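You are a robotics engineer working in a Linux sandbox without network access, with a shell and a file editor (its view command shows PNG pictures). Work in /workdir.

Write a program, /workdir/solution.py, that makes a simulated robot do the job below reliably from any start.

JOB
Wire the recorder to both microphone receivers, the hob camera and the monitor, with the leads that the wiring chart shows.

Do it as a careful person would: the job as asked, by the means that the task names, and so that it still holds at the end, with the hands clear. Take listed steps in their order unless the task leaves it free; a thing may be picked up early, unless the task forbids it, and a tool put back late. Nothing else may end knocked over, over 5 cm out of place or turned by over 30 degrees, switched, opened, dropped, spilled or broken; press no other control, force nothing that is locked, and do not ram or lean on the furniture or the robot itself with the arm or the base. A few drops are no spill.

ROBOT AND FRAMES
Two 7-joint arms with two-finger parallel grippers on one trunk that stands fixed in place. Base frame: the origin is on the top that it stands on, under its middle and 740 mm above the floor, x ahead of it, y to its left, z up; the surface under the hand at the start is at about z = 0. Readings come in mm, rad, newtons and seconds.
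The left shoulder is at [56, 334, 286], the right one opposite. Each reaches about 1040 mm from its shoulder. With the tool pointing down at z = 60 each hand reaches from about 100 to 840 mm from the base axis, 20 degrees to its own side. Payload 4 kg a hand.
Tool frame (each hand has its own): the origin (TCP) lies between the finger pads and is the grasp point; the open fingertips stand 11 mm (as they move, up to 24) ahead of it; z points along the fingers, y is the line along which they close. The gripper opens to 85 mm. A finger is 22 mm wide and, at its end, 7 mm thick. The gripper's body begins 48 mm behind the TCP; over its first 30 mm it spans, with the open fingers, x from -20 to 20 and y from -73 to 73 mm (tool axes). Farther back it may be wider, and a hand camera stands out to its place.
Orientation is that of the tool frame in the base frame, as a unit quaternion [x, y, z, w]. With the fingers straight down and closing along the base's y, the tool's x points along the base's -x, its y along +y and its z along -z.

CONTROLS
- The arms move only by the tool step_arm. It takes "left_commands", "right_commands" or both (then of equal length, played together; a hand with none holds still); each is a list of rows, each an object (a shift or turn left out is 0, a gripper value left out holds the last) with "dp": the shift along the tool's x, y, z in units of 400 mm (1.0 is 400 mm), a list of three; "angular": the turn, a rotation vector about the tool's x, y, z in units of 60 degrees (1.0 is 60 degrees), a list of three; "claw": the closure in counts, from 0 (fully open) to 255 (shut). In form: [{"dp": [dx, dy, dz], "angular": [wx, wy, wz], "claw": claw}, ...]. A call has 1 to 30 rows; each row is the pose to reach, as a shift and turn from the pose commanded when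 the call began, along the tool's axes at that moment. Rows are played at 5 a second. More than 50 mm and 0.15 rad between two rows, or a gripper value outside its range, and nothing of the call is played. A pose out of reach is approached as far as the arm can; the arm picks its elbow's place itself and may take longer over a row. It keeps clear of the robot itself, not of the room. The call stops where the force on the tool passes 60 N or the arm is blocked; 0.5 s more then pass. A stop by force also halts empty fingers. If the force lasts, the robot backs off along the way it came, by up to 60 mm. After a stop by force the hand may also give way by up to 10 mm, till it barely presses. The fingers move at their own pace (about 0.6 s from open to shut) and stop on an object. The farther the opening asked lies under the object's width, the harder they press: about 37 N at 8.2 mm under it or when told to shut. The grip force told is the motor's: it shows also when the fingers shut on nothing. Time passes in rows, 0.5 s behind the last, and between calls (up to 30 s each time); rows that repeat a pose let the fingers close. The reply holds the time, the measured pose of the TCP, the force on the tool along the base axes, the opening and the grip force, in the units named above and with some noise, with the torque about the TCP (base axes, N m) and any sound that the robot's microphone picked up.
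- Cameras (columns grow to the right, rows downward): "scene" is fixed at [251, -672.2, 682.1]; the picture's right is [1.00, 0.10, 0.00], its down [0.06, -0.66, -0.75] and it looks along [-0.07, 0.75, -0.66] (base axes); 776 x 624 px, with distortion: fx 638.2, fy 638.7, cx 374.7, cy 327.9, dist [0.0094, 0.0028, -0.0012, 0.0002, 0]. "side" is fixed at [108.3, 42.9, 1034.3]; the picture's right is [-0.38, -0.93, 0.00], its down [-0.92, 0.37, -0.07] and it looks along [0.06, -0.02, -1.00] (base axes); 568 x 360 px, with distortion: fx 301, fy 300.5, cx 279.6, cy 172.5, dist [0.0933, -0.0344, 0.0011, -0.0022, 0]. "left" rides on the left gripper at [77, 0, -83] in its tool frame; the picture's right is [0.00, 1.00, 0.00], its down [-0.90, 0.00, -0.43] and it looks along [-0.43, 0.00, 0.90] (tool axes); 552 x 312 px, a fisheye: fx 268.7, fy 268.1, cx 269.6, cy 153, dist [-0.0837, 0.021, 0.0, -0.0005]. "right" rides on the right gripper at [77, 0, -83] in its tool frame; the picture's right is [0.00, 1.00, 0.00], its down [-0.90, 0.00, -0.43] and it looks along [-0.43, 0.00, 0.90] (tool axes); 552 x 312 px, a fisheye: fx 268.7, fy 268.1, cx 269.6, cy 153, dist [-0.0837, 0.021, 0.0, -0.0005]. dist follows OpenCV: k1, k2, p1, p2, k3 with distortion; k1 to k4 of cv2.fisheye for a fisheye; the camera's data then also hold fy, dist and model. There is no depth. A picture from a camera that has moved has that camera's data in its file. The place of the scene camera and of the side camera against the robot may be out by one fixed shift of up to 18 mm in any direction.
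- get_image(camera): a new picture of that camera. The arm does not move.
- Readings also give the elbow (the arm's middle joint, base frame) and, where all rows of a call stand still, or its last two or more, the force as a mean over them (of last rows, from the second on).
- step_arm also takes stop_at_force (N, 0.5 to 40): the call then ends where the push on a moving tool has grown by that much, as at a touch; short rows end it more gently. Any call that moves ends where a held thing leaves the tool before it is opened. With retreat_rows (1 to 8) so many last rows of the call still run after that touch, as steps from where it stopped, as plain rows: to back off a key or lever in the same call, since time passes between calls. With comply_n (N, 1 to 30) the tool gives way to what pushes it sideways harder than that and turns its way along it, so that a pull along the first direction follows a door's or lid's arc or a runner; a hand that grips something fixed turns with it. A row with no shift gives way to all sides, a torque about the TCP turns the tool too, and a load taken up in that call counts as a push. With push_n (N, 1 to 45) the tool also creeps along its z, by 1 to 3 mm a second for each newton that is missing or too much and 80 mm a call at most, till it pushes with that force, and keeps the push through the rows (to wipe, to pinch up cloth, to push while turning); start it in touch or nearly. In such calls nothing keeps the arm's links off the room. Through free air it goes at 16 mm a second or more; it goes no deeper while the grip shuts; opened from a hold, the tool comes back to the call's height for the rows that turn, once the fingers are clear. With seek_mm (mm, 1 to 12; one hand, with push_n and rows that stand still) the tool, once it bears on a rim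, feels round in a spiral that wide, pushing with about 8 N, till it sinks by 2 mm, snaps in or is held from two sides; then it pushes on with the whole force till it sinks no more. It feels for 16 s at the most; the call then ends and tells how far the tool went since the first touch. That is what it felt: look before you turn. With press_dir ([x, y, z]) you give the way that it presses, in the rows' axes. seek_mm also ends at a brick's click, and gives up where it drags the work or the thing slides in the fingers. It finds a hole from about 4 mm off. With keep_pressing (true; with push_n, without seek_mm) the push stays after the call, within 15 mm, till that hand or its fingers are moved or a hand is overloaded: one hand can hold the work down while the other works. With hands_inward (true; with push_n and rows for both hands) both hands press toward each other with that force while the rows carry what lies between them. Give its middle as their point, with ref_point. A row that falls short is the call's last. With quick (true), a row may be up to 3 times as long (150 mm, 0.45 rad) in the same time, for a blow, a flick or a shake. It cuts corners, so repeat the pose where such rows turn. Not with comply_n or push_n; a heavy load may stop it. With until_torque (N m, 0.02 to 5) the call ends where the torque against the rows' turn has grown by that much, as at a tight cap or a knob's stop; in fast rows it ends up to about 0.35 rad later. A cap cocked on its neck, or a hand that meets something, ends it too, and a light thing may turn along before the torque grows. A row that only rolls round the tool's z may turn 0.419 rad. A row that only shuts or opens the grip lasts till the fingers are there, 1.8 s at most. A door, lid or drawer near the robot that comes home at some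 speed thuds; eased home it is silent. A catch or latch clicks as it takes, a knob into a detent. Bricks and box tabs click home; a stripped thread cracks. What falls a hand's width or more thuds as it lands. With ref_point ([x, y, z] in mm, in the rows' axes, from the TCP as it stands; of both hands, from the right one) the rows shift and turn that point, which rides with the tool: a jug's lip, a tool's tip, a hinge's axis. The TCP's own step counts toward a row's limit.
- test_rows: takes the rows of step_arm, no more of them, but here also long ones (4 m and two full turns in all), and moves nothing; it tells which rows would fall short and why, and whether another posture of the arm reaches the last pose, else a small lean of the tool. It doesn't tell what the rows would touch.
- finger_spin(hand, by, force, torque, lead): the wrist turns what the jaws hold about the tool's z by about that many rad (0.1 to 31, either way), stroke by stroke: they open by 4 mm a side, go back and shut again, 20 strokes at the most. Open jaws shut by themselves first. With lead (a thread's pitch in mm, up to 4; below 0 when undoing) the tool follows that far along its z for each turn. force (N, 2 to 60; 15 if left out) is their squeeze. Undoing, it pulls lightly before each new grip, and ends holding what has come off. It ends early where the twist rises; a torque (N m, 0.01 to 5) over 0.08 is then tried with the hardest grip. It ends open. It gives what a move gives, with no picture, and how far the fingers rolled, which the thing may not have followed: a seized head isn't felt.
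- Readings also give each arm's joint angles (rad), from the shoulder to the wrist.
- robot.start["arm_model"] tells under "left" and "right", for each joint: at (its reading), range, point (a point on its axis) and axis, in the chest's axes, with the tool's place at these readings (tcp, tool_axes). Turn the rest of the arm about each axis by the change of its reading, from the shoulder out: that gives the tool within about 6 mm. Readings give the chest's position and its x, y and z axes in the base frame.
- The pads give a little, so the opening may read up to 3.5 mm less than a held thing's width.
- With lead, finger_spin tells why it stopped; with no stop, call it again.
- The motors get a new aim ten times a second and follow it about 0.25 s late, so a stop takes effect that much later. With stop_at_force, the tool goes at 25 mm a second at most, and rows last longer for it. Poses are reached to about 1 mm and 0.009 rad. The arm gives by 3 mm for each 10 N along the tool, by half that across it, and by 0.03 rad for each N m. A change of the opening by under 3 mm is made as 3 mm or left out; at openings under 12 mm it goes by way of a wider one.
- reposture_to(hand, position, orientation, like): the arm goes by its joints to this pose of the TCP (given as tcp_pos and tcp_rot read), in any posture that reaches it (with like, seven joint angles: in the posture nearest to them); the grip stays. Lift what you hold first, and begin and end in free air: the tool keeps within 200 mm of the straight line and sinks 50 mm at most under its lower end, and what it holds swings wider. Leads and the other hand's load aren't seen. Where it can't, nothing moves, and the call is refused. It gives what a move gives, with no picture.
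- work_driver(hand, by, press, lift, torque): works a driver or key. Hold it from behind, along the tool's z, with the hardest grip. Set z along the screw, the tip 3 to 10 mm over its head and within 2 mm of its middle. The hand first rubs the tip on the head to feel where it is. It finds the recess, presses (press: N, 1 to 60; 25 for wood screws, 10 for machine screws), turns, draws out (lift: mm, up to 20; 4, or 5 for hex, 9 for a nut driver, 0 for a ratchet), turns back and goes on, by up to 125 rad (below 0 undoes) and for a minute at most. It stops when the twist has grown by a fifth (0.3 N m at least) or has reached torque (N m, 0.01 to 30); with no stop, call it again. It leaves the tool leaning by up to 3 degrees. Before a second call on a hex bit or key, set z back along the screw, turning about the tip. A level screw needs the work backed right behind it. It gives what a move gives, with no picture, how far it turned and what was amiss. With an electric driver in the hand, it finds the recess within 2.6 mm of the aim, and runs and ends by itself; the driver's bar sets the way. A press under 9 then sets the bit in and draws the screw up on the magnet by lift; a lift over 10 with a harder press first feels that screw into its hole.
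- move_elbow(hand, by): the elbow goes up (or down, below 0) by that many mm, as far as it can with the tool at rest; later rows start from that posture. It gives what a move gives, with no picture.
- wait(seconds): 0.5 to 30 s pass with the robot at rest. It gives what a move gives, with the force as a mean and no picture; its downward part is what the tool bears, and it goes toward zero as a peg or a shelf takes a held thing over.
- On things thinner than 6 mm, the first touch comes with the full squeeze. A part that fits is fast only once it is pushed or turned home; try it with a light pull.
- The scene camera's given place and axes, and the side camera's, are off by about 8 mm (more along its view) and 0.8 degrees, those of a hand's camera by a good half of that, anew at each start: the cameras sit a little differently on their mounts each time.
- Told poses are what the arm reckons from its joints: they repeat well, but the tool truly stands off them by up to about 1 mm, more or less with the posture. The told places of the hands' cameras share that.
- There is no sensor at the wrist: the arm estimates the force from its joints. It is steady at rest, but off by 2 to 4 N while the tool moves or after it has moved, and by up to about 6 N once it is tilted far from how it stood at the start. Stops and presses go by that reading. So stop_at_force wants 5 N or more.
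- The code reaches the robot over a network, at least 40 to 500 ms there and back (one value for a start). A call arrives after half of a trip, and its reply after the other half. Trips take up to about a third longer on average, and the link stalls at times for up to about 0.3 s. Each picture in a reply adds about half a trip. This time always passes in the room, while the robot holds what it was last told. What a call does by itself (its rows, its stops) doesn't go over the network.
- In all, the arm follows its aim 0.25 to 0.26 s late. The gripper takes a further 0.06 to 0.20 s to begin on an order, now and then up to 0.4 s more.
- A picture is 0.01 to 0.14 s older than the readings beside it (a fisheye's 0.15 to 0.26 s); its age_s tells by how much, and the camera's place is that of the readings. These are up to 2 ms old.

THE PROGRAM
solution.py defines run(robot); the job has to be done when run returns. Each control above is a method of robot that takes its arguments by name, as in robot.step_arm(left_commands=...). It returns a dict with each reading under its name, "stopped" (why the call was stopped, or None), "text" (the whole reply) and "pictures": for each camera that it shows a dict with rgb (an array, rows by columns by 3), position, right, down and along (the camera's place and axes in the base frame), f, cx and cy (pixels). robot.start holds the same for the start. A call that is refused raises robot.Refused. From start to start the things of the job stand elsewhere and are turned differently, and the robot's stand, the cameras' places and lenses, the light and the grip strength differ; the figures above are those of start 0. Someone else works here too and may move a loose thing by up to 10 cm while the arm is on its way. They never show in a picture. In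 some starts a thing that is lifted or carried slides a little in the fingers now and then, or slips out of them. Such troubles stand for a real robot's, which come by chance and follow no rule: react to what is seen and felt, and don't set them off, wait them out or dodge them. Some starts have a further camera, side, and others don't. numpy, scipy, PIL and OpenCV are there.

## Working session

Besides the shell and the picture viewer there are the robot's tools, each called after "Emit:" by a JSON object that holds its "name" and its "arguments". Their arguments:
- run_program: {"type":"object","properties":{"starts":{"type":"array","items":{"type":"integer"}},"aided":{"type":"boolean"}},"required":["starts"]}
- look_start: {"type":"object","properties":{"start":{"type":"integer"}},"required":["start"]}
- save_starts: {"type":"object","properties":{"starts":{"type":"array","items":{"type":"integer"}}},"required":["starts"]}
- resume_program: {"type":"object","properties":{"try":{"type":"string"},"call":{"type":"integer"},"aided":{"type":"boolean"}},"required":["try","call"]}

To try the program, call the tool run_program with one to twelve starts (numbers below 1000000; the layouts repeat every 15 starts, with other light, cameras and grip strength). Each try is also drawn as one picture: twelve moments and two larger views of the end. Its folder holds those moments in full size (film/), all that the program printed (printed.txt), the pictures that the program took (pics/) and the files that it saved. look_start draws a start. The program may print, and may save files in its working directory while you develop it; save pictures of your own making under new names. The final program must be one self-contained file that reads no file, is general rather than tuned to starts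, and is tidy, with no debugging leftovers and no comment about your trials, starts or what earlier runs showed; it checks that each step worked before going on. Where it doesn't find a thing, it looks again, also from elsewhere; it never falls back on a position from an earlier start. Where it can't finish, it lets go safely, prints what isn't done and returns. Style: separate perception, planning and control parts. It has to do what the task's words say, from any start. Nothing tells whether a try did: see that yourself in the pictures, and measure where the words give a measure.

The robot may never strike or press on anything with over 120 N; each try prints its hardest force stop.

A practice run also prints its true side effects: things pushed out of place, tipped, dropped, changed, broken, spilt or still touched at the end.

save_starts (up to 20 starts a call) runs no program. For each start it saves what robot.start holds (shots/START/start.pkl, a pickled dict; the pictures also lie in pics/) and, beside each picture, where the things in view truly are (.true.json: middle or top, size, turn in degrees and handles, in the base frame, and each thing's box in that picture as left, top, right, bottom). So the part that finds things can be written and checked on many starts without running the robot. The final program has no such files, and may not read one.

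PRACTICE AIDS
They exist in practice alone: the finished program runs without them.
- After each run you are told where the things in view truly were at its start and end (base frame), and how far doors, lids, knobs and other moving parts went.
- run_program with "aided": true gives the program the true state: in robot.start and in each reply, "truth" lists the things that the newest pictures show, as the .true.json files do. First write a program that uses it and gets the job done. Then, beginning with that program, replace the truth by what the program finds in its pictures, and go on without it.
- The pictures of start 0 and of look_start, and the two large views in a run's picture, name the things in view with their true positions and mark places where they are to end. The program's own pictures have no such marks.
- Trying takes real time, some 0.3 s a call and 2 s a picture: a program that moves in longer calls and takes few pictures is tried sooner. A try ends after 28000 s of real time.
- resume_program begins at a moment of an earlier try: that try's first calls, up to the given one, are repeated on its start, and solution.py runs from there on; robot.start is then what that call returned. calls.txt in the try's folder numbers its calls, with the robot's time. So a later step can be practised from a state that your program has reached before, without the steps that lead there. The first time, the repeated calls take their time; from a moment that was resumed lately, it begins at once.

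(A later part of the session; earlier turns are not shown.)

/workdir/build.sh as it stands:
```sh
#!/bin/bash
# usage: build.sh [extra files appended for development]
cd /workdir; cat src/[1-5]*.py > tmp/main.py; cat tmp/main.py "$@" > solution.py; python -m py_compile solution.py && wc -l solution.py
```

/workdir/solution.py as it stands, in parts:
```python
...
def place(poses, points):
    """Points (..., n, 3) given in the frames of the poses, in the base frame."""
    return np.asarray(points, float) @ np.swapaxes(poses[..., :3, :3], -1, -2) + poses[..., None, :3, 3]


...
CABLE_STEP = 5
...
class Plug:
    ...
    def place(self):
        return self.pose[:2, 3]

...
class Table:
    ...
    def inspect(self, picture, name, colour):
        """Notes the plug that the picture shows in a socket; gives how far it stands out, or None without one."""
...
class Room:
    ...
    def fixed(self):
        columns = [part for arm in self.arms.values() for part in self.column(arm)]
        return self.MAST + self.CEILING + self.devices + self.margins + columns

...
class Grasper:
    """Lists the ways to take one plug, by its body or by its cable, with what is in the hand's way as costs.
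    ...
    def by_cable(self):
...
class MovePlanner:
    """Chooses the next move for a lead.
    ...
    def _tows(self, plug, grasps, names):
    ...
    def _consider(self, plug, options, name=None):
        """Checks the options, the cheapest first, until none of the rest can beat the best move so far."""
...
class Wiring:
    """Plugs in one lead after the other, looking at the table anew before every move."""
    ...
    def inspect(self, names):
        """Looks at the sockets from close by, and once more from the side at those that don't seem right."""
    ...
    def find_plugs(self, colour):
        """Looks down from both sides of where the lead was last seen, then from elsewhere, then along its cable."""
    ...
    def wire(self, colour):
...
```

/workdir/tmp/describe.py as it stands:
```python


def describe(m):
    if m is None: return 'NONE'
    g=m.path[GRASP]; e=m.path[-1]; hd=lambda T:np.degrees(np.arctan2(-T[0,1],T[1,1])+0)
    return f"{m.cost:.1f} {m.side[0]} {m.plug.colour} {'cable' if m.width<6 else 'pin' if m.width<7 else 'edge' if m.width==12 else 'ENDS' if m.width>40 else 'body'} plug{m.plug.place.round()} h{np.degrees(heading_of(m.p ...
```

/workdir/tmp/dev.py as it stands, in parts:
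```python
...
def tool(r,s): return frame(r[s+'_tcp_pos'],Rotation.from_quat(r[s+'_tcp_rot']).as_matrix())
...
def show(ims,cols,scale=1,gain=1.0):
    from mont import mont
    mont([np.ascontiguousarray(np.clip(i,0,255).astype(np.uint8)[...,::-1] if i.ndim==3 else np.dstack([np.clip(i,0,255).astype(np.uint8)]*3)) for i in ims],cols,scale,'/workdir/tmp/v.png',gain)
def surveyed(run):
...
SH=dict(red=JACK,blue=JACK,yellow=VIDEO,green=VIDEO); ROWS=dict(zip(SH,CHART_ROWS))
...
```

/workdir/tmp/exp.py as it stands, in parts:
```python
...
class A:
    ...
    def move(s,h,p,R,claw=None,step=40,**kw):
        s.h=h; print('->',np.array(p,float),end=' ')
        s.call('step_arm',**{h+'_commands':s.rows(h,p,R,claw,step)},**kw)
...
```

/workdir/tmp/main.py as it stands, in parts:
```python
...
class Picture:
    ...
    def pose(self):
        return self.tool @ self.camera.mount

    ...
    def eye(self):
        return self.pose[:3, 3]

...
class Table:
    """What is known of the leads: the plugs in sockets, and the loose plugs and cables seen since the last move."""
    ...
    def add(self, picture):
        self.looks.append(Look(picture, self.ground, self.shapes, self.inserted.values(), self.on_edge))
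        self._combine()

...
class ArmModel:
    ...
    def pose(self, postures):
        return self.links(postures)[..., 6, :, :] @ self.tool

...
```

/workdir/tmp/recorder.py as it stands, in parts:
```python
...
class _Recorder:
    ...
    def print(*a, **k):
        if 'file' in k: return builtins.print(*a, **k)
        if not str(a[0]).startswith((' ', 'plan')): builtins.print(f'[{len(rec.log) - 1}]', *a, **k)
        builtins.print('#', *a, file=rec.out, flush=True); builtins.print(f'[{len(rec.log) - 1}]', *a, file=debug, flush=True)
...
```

View /workdir/tmp/v478.png

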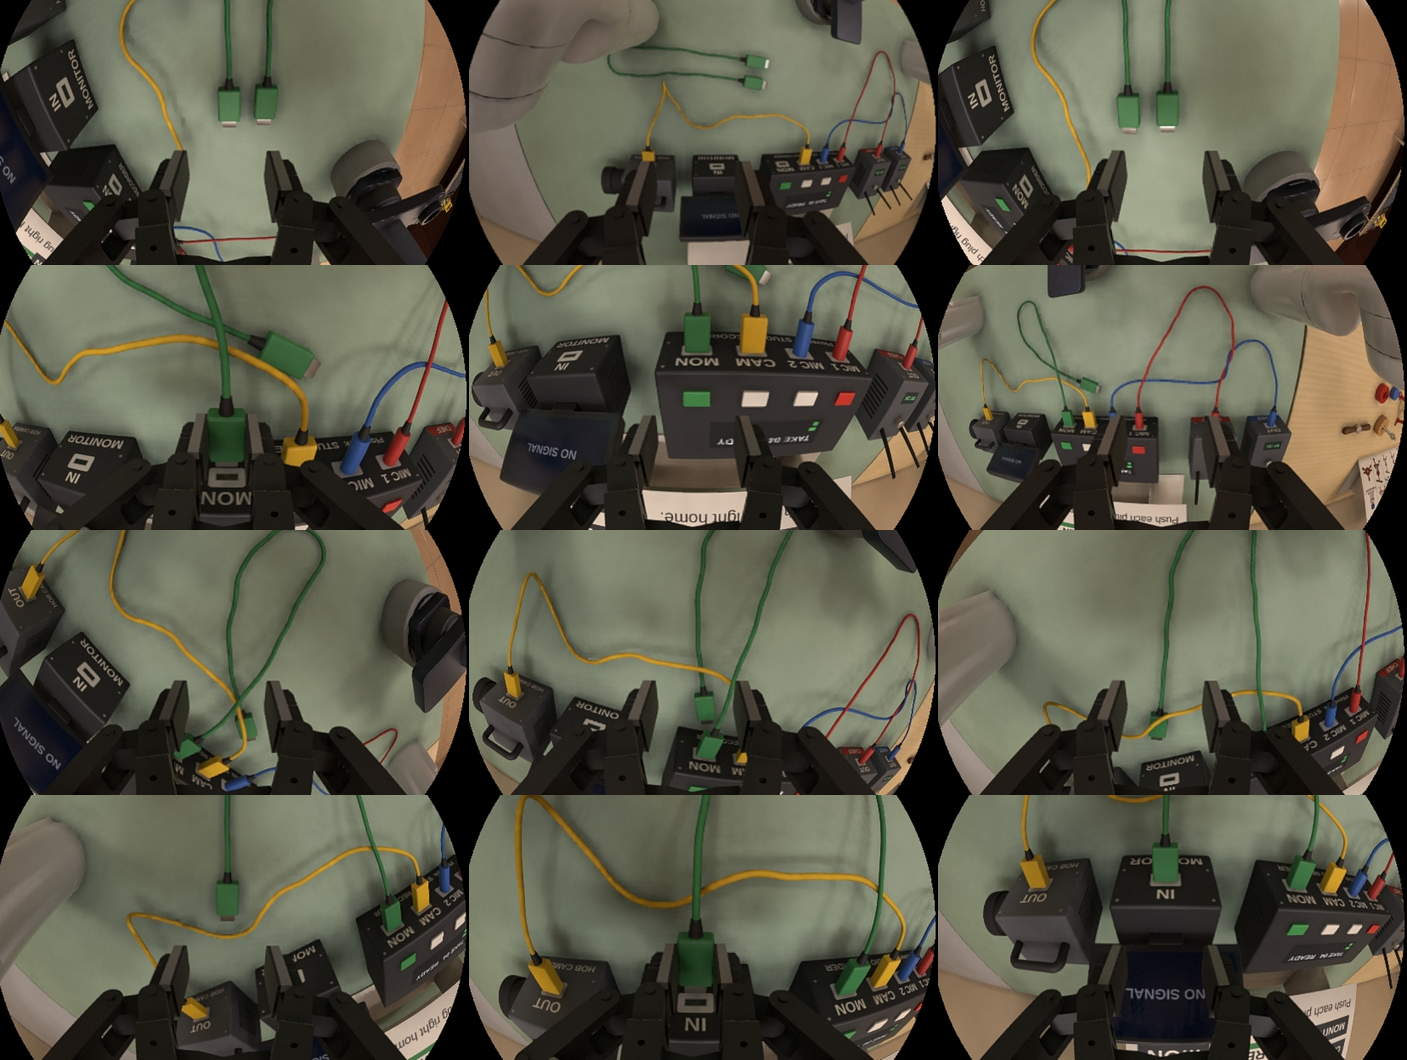

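View /workdir/tmp/vend.png

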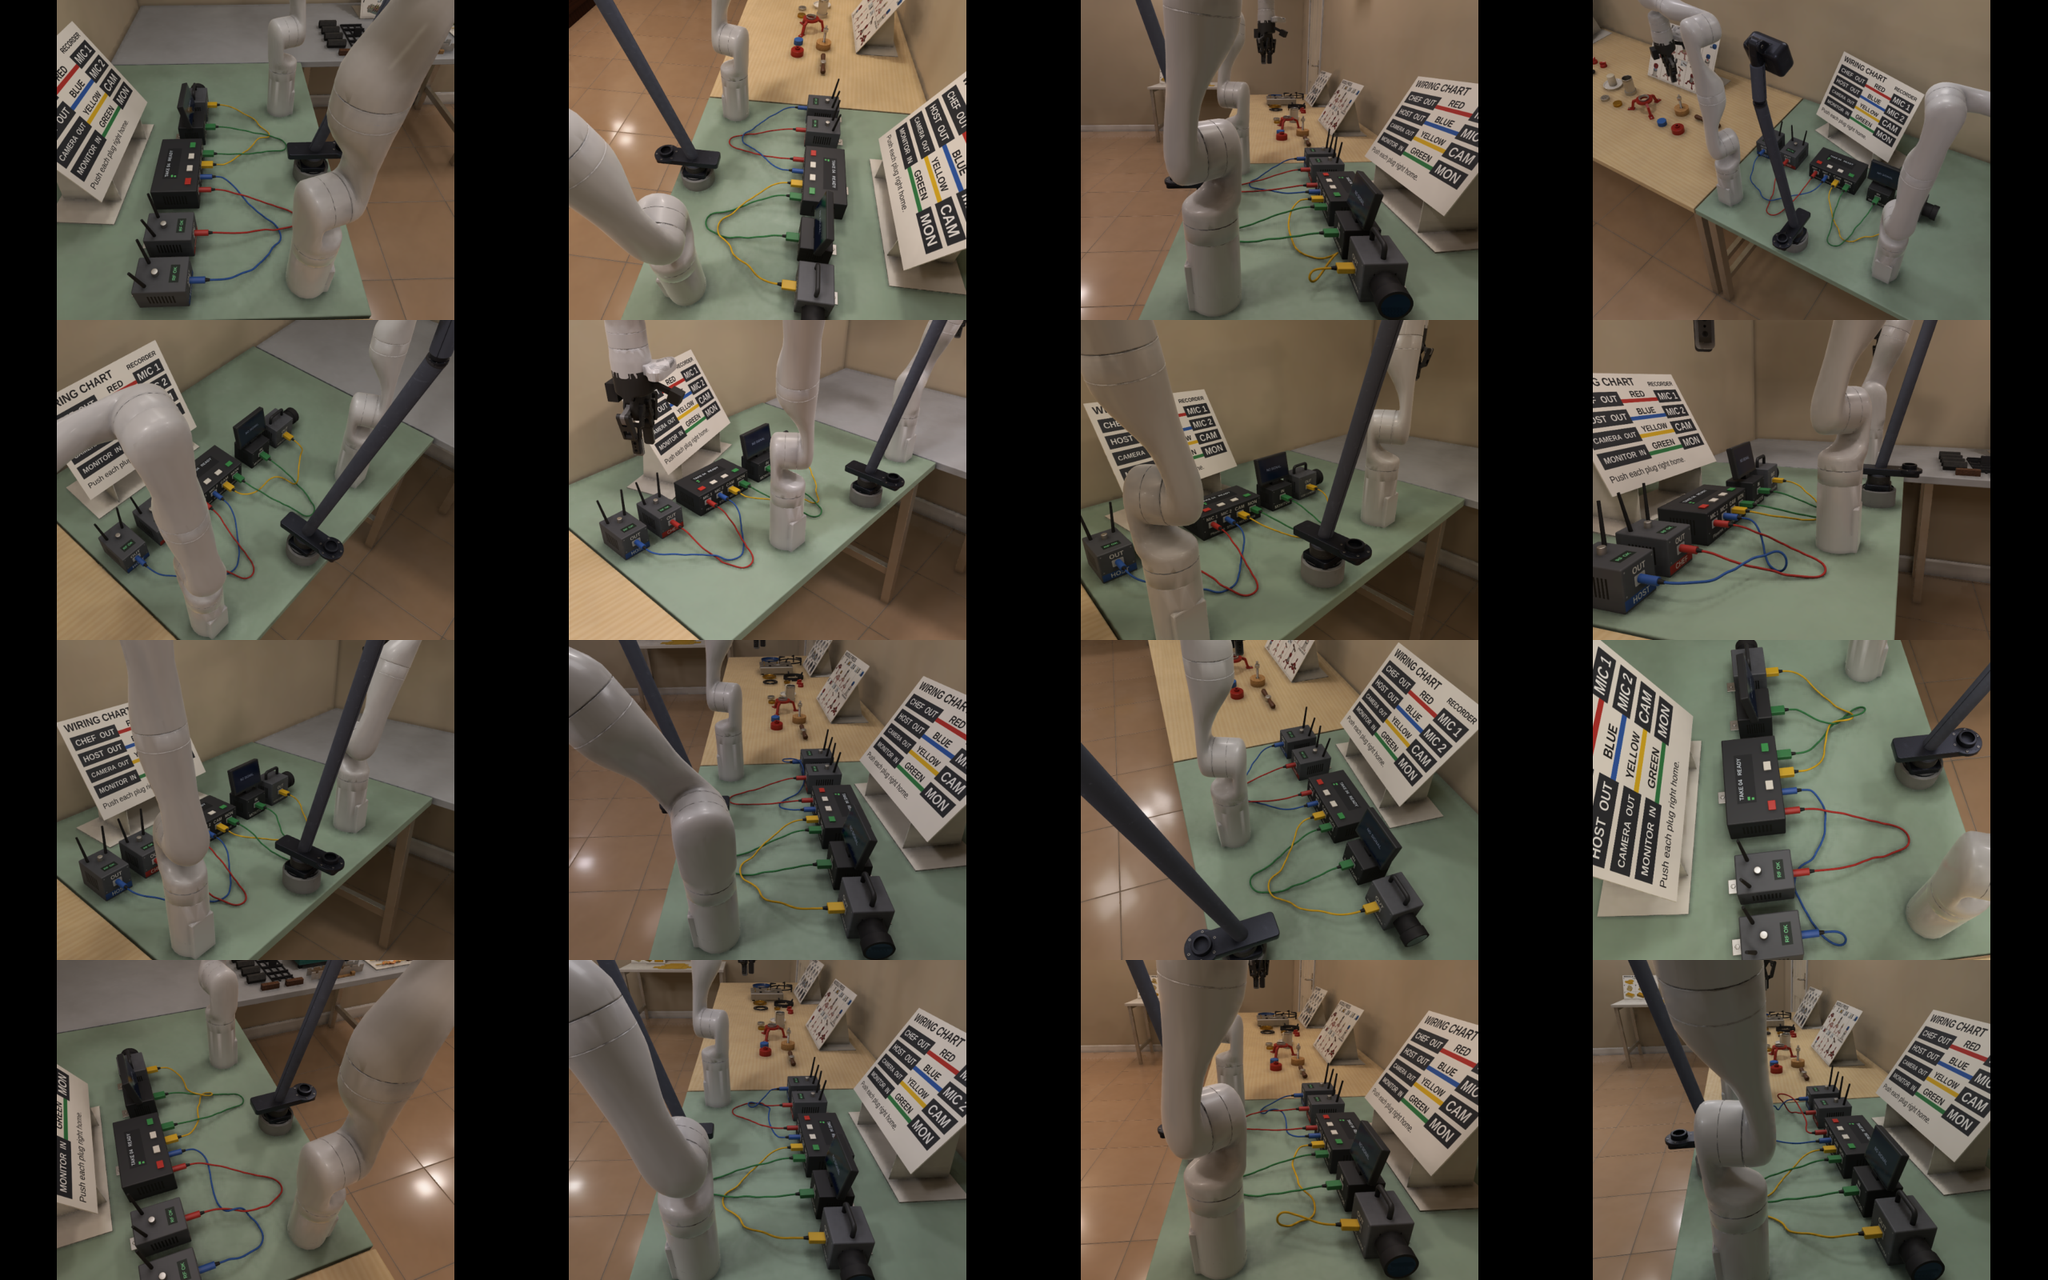

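```bash
cd /workdir && grep -n "plan\|->" runs/027_start96/debug.txt | cut -c1-150 | head -40; echo; grep -n "plan" runs/026_start79/debug.txt | cut -c1-150 | head -40; echo; grep -n "plan" runs/027_start85/debug.txt | cut -c1-150 | head; cat tmp/t41.py; cat tmp/sg.py; diff <(cat src/[1-5]*.py) tmp/final_v9.py && echo same
```

```text
1:[79] plan 12.3 r blue pin plug[288. 396.] h-107 spot[282. 371.] hand-122 tilt-30 open26 -> [222. 459.] h-87
2:[88]   -> 10.4 r blue pin plug[288. 396.] h-107 spot[283. 373.] hand-122 tilt-40 open26 -> [222. 457.] h-87
5:[111] plan 9.4 l blue pin plug[247. 496.] h-93 spot[246. 459.] hand-93 tilt30 open14 -> [179. 511.] h-93
6:[118]   -> 7.9 l blue pin plug[246. 494.] h-92 spot[244. 458.] hand-92 tilt30 open19 -> [179. 510.] h-92
11:[139] plan 8.5 l blue cable plug[168. 537.] h-102 spot[177. 582.] hand-88 tilt10 open20 -> [105. 605.] h-88
12:[144]   -> 7.9 l blue cable plug[168. 537.] h-102 spot[176. 597.] hand-88 tilt10 open20 -> [103. 620.] h-88
15:[164] plan 12.8 l blue pin plug[104. 555.] h-90 spot[104. 518.] hand-90 tilt30 open14 -> [180. 570.] h-90
16:[170]   -> 13.5 l blue pin plug[104. 555.] h-90 spot[104. 522.] hand-90 tilt20 open14 -> [180. 570.] h-90
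19:[189] plan 1.1 l blue body plug[183. 591.] h-82 spot[182. 595.] hand-82 tilt10 open28 -> HOST h-0
20:[194]   -> 0.5 l blue body plug[183. 591.] h-82 spot[182. 595.] hand-82 tilt10 open28 -> HOST h-0
28:[220] plan 7.5 l blue pin plug[138. 549.] h-59 spot[157. 517.] hand-59 tilt30 open19 -> [193. 567.] h-59
29:[225]   -> 6.8 l blue pin plug[138. 549.] h-59 spot[157. 517.] hand-59 tilt30 open19 -> [193. 567.] h-59
32:[244] plan 4.7 l blue body plug[181. 587.] h-54 spot[179. 590.] hand-54 tilt0 open28 -> MIC 2 h-0
33:[248]   -> 4.3 l blue body plug[181. 587.] h-54 spot[179. 590.] hand-54 tilt0 open28 -> MIC 2 h-0
41:[285] plan 8.3 l red body plug[ 68. 449.] h-94 spot[ 68. 447.] hand-94 tilt30 open28 -> CHEF h-0
42:[290]   -> 7.6 l red body plug[ 67. 448.] h-95 spot[ 67. 446.] hand-95 tilt30 open28 -> CHEF h-0
50:[319] plan 9.3 l red body plug[115. 439.] h-111 spot[114. 436.] hand-111 tilt40 open28 -> [204. 330.] h-111
51:[325]   -> 8.9 l red body plug[113. 438.] h-111 spot[112. 435.] hand-111 tilt40 open28 -> [204. 329.] h-111
54:[346] plan 4.4 r red body plug[202. 322.] h-81 spot[201. 326.] hand-81 tilt0 open28 -> MIC 1 h-0
55:[353]   -> 2.7 r red body plug[200. 321.] h-80 spot[199. 325.] hand-80 tilt0 open28 -> MIC 1 h-0
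64:[396] plan 11.4 r yellow ENDS plug[291. 271.] h111 spot[276. 271.] hand13 tilt6 open55 -> [204. 157.] h-7
65:[402]   -> 10.0 r yellow ENDS plug[290. 271.] h111 spot[276. 272.] hand13 tilt12 open55 -> [202. 157.] h-7
68:[428] plan 2.4 l yellow body plug[224. 165.] h147 spot[227. 163.] hand-33 tilt-15 open34 -> CAMERA h180
69:[431]   -> 1.7 l yellow body plug[224. 164.] h148 spot[226. 162.] hand-32 tilt-15 open34 -> CAMERA h180
76:[459] plan 3.0 r yellow body plug[244. 202.] h116 spot[245. 198.] hand-64 tilt-5 open34 -> CAM h180
77:[467]   -> 1.3 r yellow body plug[244. 202.] h116 spot[245. 198.] hand-64 tilt-5 open34 -> CAM h180
84:[500] plan 2.9 l green body plug[168. 190.] h101 spot[168. 187.] hand101 tilt15 open34 -> MONITOR h-0
85:[507]   -> 1.8 l green body plug[167. 191.] h101 spot[168. 189.] hand101 tilt15 open34 -> MONITOR h-0
92:[532] plan 3.1 r green body plug[121. 181.] h99 spot[122. 177.] hand99 tilt10 open34 -> MON h-0
93:[541]   -> 0.7 r green body plug[121. 184.] h99 spot[121. 180.] hand99 tilt10 open34 -> MON h-0

2:[65] plan 5.1 l yellow body plug[265.  17.] h125 spot[268.  13.] hand140 tilt0 open41 -> CAMERA h0
10:[97] plan 3.8 r blue body plug[257. 123.] h-124 spot[259. 126.] hand-124 tilt0 open28 -> HOST h0
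18:[133] plan 2.3 r blue body plug[215. 284.] h-65 spot[213. 287.] hand-65 tilt0 open28 -> MIC 2 h0
26:[160] plan 7.1 r red body plug[131.   3.] h-78 spot[129.   7.] hand-93 tilt30 open35 -> MIC 1 h0
34:[189] plan 8.6 r red cable plug[82. -5.] h-77 spot[69. 91.] hand-81 tilt0 open20 -> [139. 162.] h-81
36:[194] plan 10.6 l red pin plug[82. -5.] h-77 spot[ 88. -33.] hand118 tilt20 open26 -> [188.  -1.] h103
40:[226] plan 2.5 r red body plug[177.  31.] h-64 spot[175.  34.] hand-64 tilt10 open28 -> CHEF h0
48:[258] plan 2.1 r yellow body plug[192. -52.] h79 spot[191. -56.] hand79 tilt5 open34 -> CAM h0
56:[286] plan 5.0 l green body plug[ 127. -165.] h107 spot[ 128. -169.] hand107 tilt0 open34 -> MON h0
64:[323] plan 1.8 l green body plug[ 272. -162.] h11 spot[ 268. -163.] hand11 tilt10 open34 -> MONITOR h0

1:[66] plan 9.1 l blue body plug[280.  81.] h-117 spot[284.  86.] hand-147 tilt-20 open45 -> [260.  20.] h-17
5:[93] plan 3.1 r blue body plug[261.  16.] h-67 spot[260.  18.] hand-67 tilt20 open28 -> MIC 2 h0
15:[130] plan 5.5 r blue body plug[281.  78.] h-57 spot[277.  85.] hand-57 tilt15 open28 -> HOST h0
34:[180] plan 1.2 r blue body plug[257. 245.] h4 spot[254. 245.] hand4 tilt5 open28 -> HOST h0
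44:[217] plan 2.6 r red body plug[168. 177.] h-113 spot[170. 180.] hand-113 tilt5 open28 -> CHEF h0
54:[260] plan 8.4 l red body plug[134. 199.] h-105 spot[131. 197.] hand-90 tilt-40 open35 -> [174. 143.] h-105
58:[283] plan 2.4 r red body plug[178. 158.] h-91 spot[178. 161.] hand-91 tilt5 open28 -> MIC 1 h0
68:[319] plan 6.4 l yellow body plug[282. -83.] h77 spot[282. -87.] hand62 tilt5 open41 -> CAMERA h0
76:[356] plan 0.8 l yellow body plug[237. -78.] h70 spot[235. -82.] hand70 tilt10 open34 -> CAM h0
84:[396] plan 5.7 l green body plug[100. -18.] h115 spot[101. -21.] hand130 tilt15 open36 -> MONITOR h0
import sys; sys.path.insert(0,'/workdir/tmp')
from dev import *
log=load('027_start90'); start=log[0][2]
P,N=surveyed('027_start90')
room=Room({s:ArmModel(start,s) for s in SIDES}); room.set_devices(N)
for name,s in N.items():
    print(name,[room.widest_opening(shift(s.pose[0,3]-40,s.pose[1,3],z)@pointing_down(0,rad(t)),30) for z in (60,90,125) for t in (-10,15,40)])
print([room.widest_opening(shift(x,y,125)@pointing_down(h,0),30) for x,y,h in ((100,60,0),(100,0,1.57),(60,80,0),(150,0,0))])
# sg.py run n n n ... : small full pictures, 3 a row
from dev import *
P=pictures(load(sys.argv[1])); ns=[min(P,key=lambda k:abs(k-int(a))) for a in sys.argv[2:]]
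ims=[]
for n in ns:
    im=np.ascontiguousarray(np.clip(P[n].rgb[:250,60:480]*1.4,0,255).astype(np.uint8)); cv2.putText(im,str(n),(3,245),0,0.5,(255,0,255),1); ims.append(im)
show(ims,3,1.0,1.0)
same
```

```bash
cd /workdir && cat > tmp/t50.py <<'E'
# cloud plots at the first planning of a colour
import sys; sys.path.insert(0,'/workdir/tmp')
from dev import *
def cloud(run,upto,count=2):
    P,N=surveyed(run)
    L=[p for p in P if p.n<upto and p.eye[2]>350 and abs(p.tool[2,2])>.9][-count:]
    T=Table(N,SH)
    for p in L: T.add(p)
    return T,N,L
def plot(T,N,y0):
    im=np.full((420,760,3),255,np.uint8); col=dict(red=(255,0,0),blue=(0,0,255),yellow=(200,160,0),green=(0,150,0))
    px=lambda x,y:(int(380-(y-y0)),int(380-x))
    for c,pts in T.cables.items():
        for x,y,z in pts: cv2.circle(im,px(x,y),1 if z<13 else 2,col[c] if z<13 else (255,0,255) if z<45 else (0,0,0),-1)
    for p in T.plugs:
        cv2.circle(im,px(*p.place),8,col[p.colour],1)
        for q in p.cable: cv2.circle(im,px(*q),3,(0,200,200),1)
    for s in N.values(): cv2.rectangle(im,px(s.pose[0,3],s.pose[1,3]+13),px(s.pose[0,3]+20,s.pose[1,3]-13),(0,0,0),1)
    return im
if __name__=='__main__':
    ims=[]
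    for run,upto,y0 in (('027_start96',396,200),('026_start79',65,-50),('027_start85',66,100),('037_start306',380,200)):
        T,N,L=cloud(run,upto); print(run,[(p.n,p.eye.round()) for p in L])
        for c,pts in T.cables.items(): print(c,len(pts),(pts[:,2]>25).sum(),(pts[:,2]>50).sum())
        ims.append(plot(T,N,y0))
    show(ims,2,1.0)
E
python3 tmp/t50.py
```

```text
027_start96 [(383, array([156., 358., 396.])), (391, array([ 88., 159., 384.]))]
red 531 315 13
blue 391 208 1
yellow 102 1 0
green 461 0 0
026_start79 [(53, array([ 85.,  56., 384.]))]
red 375 0 0
blue 178 0 0
yellow 161 0 0
green 150 0 0
027_start85 [(58, array([ 79.,  59., 381.]))]
red 223 0 0
blue 90 0 0
yellow 195 0 0
green 183 0 0
037_start306 [(367, array([153., 364., 403.])), (375, array([ 83., 164., 390.]))]
red 643 355 7
blue 529 374 15
yellow 214 2 0
green 469 7 7
```

View /workdir/tmp/v.png

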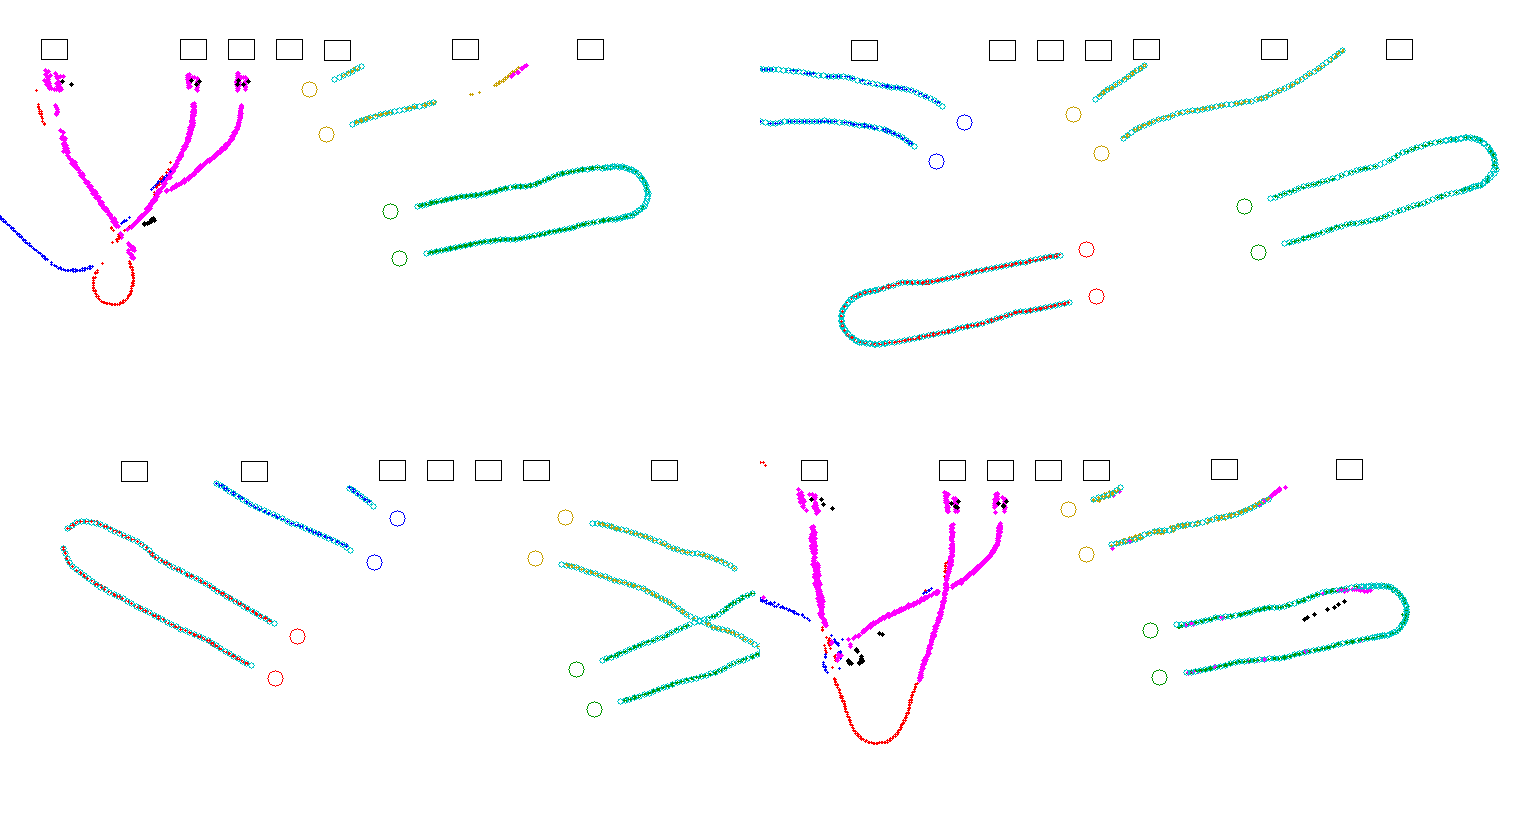

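```bash
cd /workdir && cat tmp/probe3.py; echo ------; cat tmp/probe2.py | head -60; echo -----; sed -n 360,402p runs/027_start96/trace.txt | cut -c1-170; echo; sed -n 355,392p runs/037_start306/trace.txt | cut -c1-170
```

```text
def run(robot):
    s = robot.start
    for side in SIDES:
        print(side, s[side + "_tcp_pos"], s[side + "_tcp_rot"], s[side + "_joint angles"], s[side + "_elbow"])
    robot.get_image(camera="scene")
------


def run(robot):
    from types import SimpleNamespace
    link = Link(robot)
    shot = robot.get_image(camera="right")["pictures"]["right"]
    link.reading = dict(robot.wait(seconds=0.5), pictures={"right": shot})
    hand = Hand(link, "right")
    def say(t):
        r = link.reading
        print(t, r["right_tcp_pos"], r["right_wrist_force"], r["right_width"], r["stopped"])
    act = link.act
    def loud(name, **kw):
        out = act(name, **kw); say(name); return out
    link.act = loud
    say("start")
    room = Room({})
    places = dict(HOST=345, CHEF=225, CAM=-9, MON=-57, MONITOR=-185, CAMERA=-310, **{"MIC 1": 87, "MIC 2": 39})
    room.set_devices({n: SimpleNamespace(pose=shift(320, y, 43)) for n, y in places.items()})
    move = SimpleNamespace(path=np.array([hand.pose]), release=27, opening=28, socket="MIC 1")
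    handling = Handling(hand, move)
    handling.taken = True
    handling.let_go(room)
    hand.picture()
    print("held back on the way up:", hand.feel(shift(z=290 - hand.pose[2, 3]) @ hand.pose, force=7))
    hand.picture()
-----
#    inspect CHEF 0.5
312 repost l 682.7   [261.7, 542.8, 222.6] [-1.6, 0.3, -0.6] 45.6  
313 repost l 684.9   [160.1, 545.7, 302.3] [-0.5, 2.5, -0.5] 45.6  
314 wait r 686.3   [60.7, -658.9, 400.2] [0.5, -1.4, 0.4] 44.7  
315 get_im l        
316 repost l 689.5 cpu0.5  [211.9, 446.9, 309.4] [-2.7, 2.3, -0.8] 45.6  
317 repost l 691.5   [212.6, 345.3, 303.0] [-0.7, 1.6, -0.5] 45.6  
318 wait r 692.9   [60.6, -658.9, 400.2] [0.4, -1.3, 0.4] 44.7  
319 get_im l        
# plan 9.3 l red body plug[115. 439.] h-111 spot[114. 436.] hand-111 tilt40 open28 -> [204. 330.] h-111
320 repost l 699.5 cpu3.0  [219.5, 396.9, 274.5] [-2.5, 1.6, 0.5] 45.6  
321 repost l 702.6   [208.8, 441.1, 228.3] [-1.6, 1.7, -0.3] 45.6  
322 repost l 705.6   [179.3, 470.2, 170.1] [-1.6, -0.6, -0.1] 45.6  
323 repost l 708.6   [130.3, 479.0, 110.8] [2.2, 3.1, 0.1] 45.6  
324 wait r 710.0   [60.7, -658.9, 400.2] [0.4, -1.4, 0.5] 44.7  
325 get_im l        
#   -> 8.9 l red body plug[113. 438.] h-111 spot[112. 435.] hand-111 tilt40 open28 -> [204. 329.] h-111
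326 step_a l 713.9 cpu1.7  [130.4, 479.0, 111.0] [1.2, 2.2, -1.4] 27.6  
327 test_r l       {'every row is in reach': ''} every row is in reach
328 step_a l 716.4   [117.6, 448.9, 41.6] [0.0, 2.0, -0.5] 27.6  
329 step_a l 718.7  {'stop_at_force': 6} [118.2, 449.7, 25.1] [0.3, 1.8, -0.1] 27.6 {'stopped in row 6 (left hand)': 'the force on the tool changed by as much as was aske
#    height 0.5
330 step_a l 720.0   [117.6, 448.3, 26.3] [-1.3, 2.1, -1.1] 27.6  
331 step_a l 721.5   [117.5, 448.3, 26.2] [-2.0, 1.0, 1.0] 14.7  
#    width 14.7
332 step_a l 729.7  {'stop_at_force': 11} [203.0, 328.3, 54.7] [-1.2, 0.7, -0.9] 14.7  
333 step_a l 732.2  {'stop_at_force': 7} [204.5, 329.4, 26.5] [-0.6, 0.4, 0.7] 14.7  
334 step_a l 733.7   [204.5, 329.4, 26.5] [-0.8, 0.4, 0.7] 26.4  
335 step_a l 735.7   [204.8, 329.3, 124.6] [-1.6, 2.0, -1.0] 26.4  
336 step_a l 737.2   [204.8, 329.3, 124.6] [-1.8, 2.1, -1.1] 45.6  
337 repost l 740.0   [224.7, 342.4, 170.3] [-0.9, 0.4, -0.9] 45.6  
338 repost l 742.9   [231.5, 348.9, 218.5] [-1.8, 1.6, -0.2] 45.6  
339 repost l 745.8   [226.8, 348.0, 263.2] [-0.3, 2.0, -1.4] 45.6  
340 repost l 748.5   [213.3, 338.0, 303.3] [-0.8, 2.1, -3.0] 45.6  
341 wait r 749.9   [60.7, -658.9, 400.2] [0.3, -1.4, 1.2] 44.7  
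342 get_im l        
343 repost l 753.2 cpu0.6  [213.2, 440.3, 308.6] [-1.3, 2.8, -0.8] 45.6  
344 repost l 755.3   [160.2, 538.1, 302.7] [-0.9, 1.1, -0.6] 45.6  
345 wait r 756.7   [60.7, -658.9, 400.2] [0.1, -1.4, 1.3] 44.7  
346 get_im l        
# plan 4.4 r red body plug[202. 322.] h-81 spot[201. 326.] hand-81 tilt0 open28 -> MIC 1 h-0
347 repost l 761.1 cpu1.5  [59.5, 659.8, 399.1] [-0.4, 1.0, -0.3] 45.6  
348 repost r 764.1   [362.1, -514.9, 467.9] [0.0, -0.3, 1.5] 44.7  

354 step_a l 803.6  {'stop_at_force': 30} [297.6, 395.6, 58.9] [1.3, -3.4, -1.9] 14.8 {'heard': 'snap', 'stopped in row 14 (left hand)': 'the force on the tool changed by
355 step_a l 805.1   [297.9, 396.9, 59.7] [1.9, -1.4, -0.4] 26.4  
356 step_a l 806.3   [297.1, 410.6, 84.3] [1.9, -1.9, -0.7] 26.4  
357 step_a l 809.4  {'stop_at_force': 11} [283.3, 411.7, 124.3] [1.9, -1.9, -1.0] 26.4  
358 step_a l 811.3   [283.5, 411.6, 124.2] [1.9, -1.9, -1.1] 84.8  
359 step_a l 812.9   [283.5, 411.6, 124.2] [2.0, -1.9, -1.0] 44.9  
360 step_a l 816.6  {'stop_at_force': 11} [282.6, 410.8, 180.3] [1.8, -2.1, -1.6] 44.9  
361 repost l 819.6   [318.3, 387.6, 148.2] [-0.4, -1.5, 0.6] 44.9  
362 wait r 820.9   [59.9, -660.1, 399.9] [-0.8, 3.4, 2.4] 45.2  
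363 get_im l        
364 repost l 824.1   [287.9, 367.5, 227.2] [0.6, 0.2, 0.4] 44.9  
365 repost l 826.6   [211.8, 360.5, 303.5] [1.3, -0.6, 0.6] 44.9  
366 wait r 828.0   [59.9, -660.1, 399.9] [-0.9, 3.5, 2.5] 45.2  
367 get_im l        
368 repost l 831.8 cpu0.6  [373.9, 186.2, 295.0] [1.5, -1.0, -1.2] 44.9  
369 repost l 834.4   [440.0, 34.0, 350.6] [3.3, -3.9, -0.7] 44.9  
370 repost l 837.0   [432.7, -28.7, 365.4] [3.9, -3.5, -2.7] 44.9  
371 repost l 839.5   [425.9, 19.6, 341.8] [2.9, -4.0, -1.3] 44.9  
372 repost l 842.0   [324.1, 79.5, 297.8] [1.6, -1.6, -0.7] 44.9  
373 repost l 844.5   [158.9, 160.9, 302.1] [0.5, -0.9, 0.2] 44.9  
374 wait r 845.8   [59.9, -660.1, 399.9] [-1.0, 3.4, 2.4] 45.2  
375 get_im l        
376 repost l 851.6 cpu2.7  [335.6, 358.5, 353.8] [1.1, -1.0, -1.0] 45.2  
377 repost l 854.4   [179.6, 660.4, 400.4] [0.7, -0.2, 0.5] 44.9  
378 repost r 857.5   [507.0, -448.7, 489.1] [-0.9, 1.5, -0.2] 45.2  
379 repost r 860.9   [455.4, 176.3, 431.8] [-0.4, 3.2, -1.3] 45.2  
380 repost r 863.3   [268.1, 269.3, 121.2] [-1.0, 3.8, 0.1] 45.2  
381 wait r 864.6   [268.6, 269.2, 121.1] [-1.0, 4.2, -0.4] 45.2  
382 get_im r        
383 step_a r 868.8 cpu1.4  [268.1, 270.1, 121.2] [-1.8, 4.3, -0.7] 55.3  
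384 test_r r       {'every row is in reach': ''} every row is in reach
385 step_a r 871.2   [271.0, 271.5, 41.5] [-2.0, 2.6, -0.5] 55.3  
386 step_a r 873.3  {'stop_at_force': 6} [270.7, 271.8, 21.9] [-1.3, 3.8, 1.6] 55.3  
387 step_a r 874.5   [271.0, 270.4, 25.2] [-1.5, 3.0, 1.3] 55.3  
388 step_a r 876.7   [271.5, 272.2, 29.6] [-0.1, 0.9, 6.0] 34.3  
389 step_a r 885.0  {'stop_at_force': 11} [199.3, 137.6, 56.5] [-1.6, 3.2, 0.4] 34.3  
390 step_a r 886.3  {'stop_at_force': 11} [200.1, 137.8, 59.0] [-1.3, 3.0, -0.2] 34.3  
391 step_a r 888.8  {'stop_at_force': 7} [200.8, 138.0, 29.5] [-3.4, 2.5, -0.1] 34.3  
```

```bash
cd /workdir && cat > tmp/x_undrape.py <<'E'


import os as _os
_start = int(_os.getcwd().split('start')[-1])
_VARIANTS = {6: (-75, 0), 21: (-100, 0), 36: (-135, 0), 66: (-87, -50), 81: (-87, 50), 96: (-53, 53), 156: (-117, 68), 186: (-117, -68)}
_best_move, _rate_pulls, _carry_out, _plan = MovePlanner.best_move, MovePlanner._rate_pulls, Wiring.carry_out, Wiring.plan
MovePlanner.undrape = True
def best_move(self, plugs, names, starts, near=None, make_way=()):
    if not self.undrape or make_way or plugs[0].colour != 'yellow':
        return _best_move(self, plugs, names, starts, near, make_way)
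    self.solid = self.room.fixed(); self.lanes = []
    self.starts, self.near, self.best = starts, near, None
    plug = min(plugs, key=lambda p: p.place[0])
    pinches = Grasper(plug, self.table, self.solid, self.failed, near).by_cable()
    print(' trace', len(plug.cable), plug.cable[-1].round())
    pinches["cost"] = pinches.cost - pinches.index * CABLE_STEP / 120 - pinches.index * CABLE_STEP / 25
    self._consider(plug, self._tows(plug, pinches, names))
    return self.best
def rate_pulls(self, plug, index, pulls, names):
    if not self.undrape or plug.colour != 'yellow':
        return _rate_pulls(self, plug, index, pulls, names)
    return np.linalg.norm(pulls - _VARIANTS[_start], axis=1) / 3
def carry_out(self, move):
    print('plan', describe(move))
    if move.plug.colour == 'yellow':
        self.planner.undrape = False
    _carry_out(self, move)
MovePlanner.best_move, MovePlanner._rate_pulls, Wiring.carry_out = best_move, rate_pulls, carry_out
def wiring_run(self):
    self.clearing_left = dict.fromkeys(self.leads, 0)
    self.wire('yellow')
    self.find_plugs('green')
    self.inspect(['CAMERA', 'MONITOR'])
Wiring.run = wiring_run
E
./build.sh tmp/describe.py tmp/x_undrape.py tmp/recorder.py
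```

```text
2409 solution.py
```

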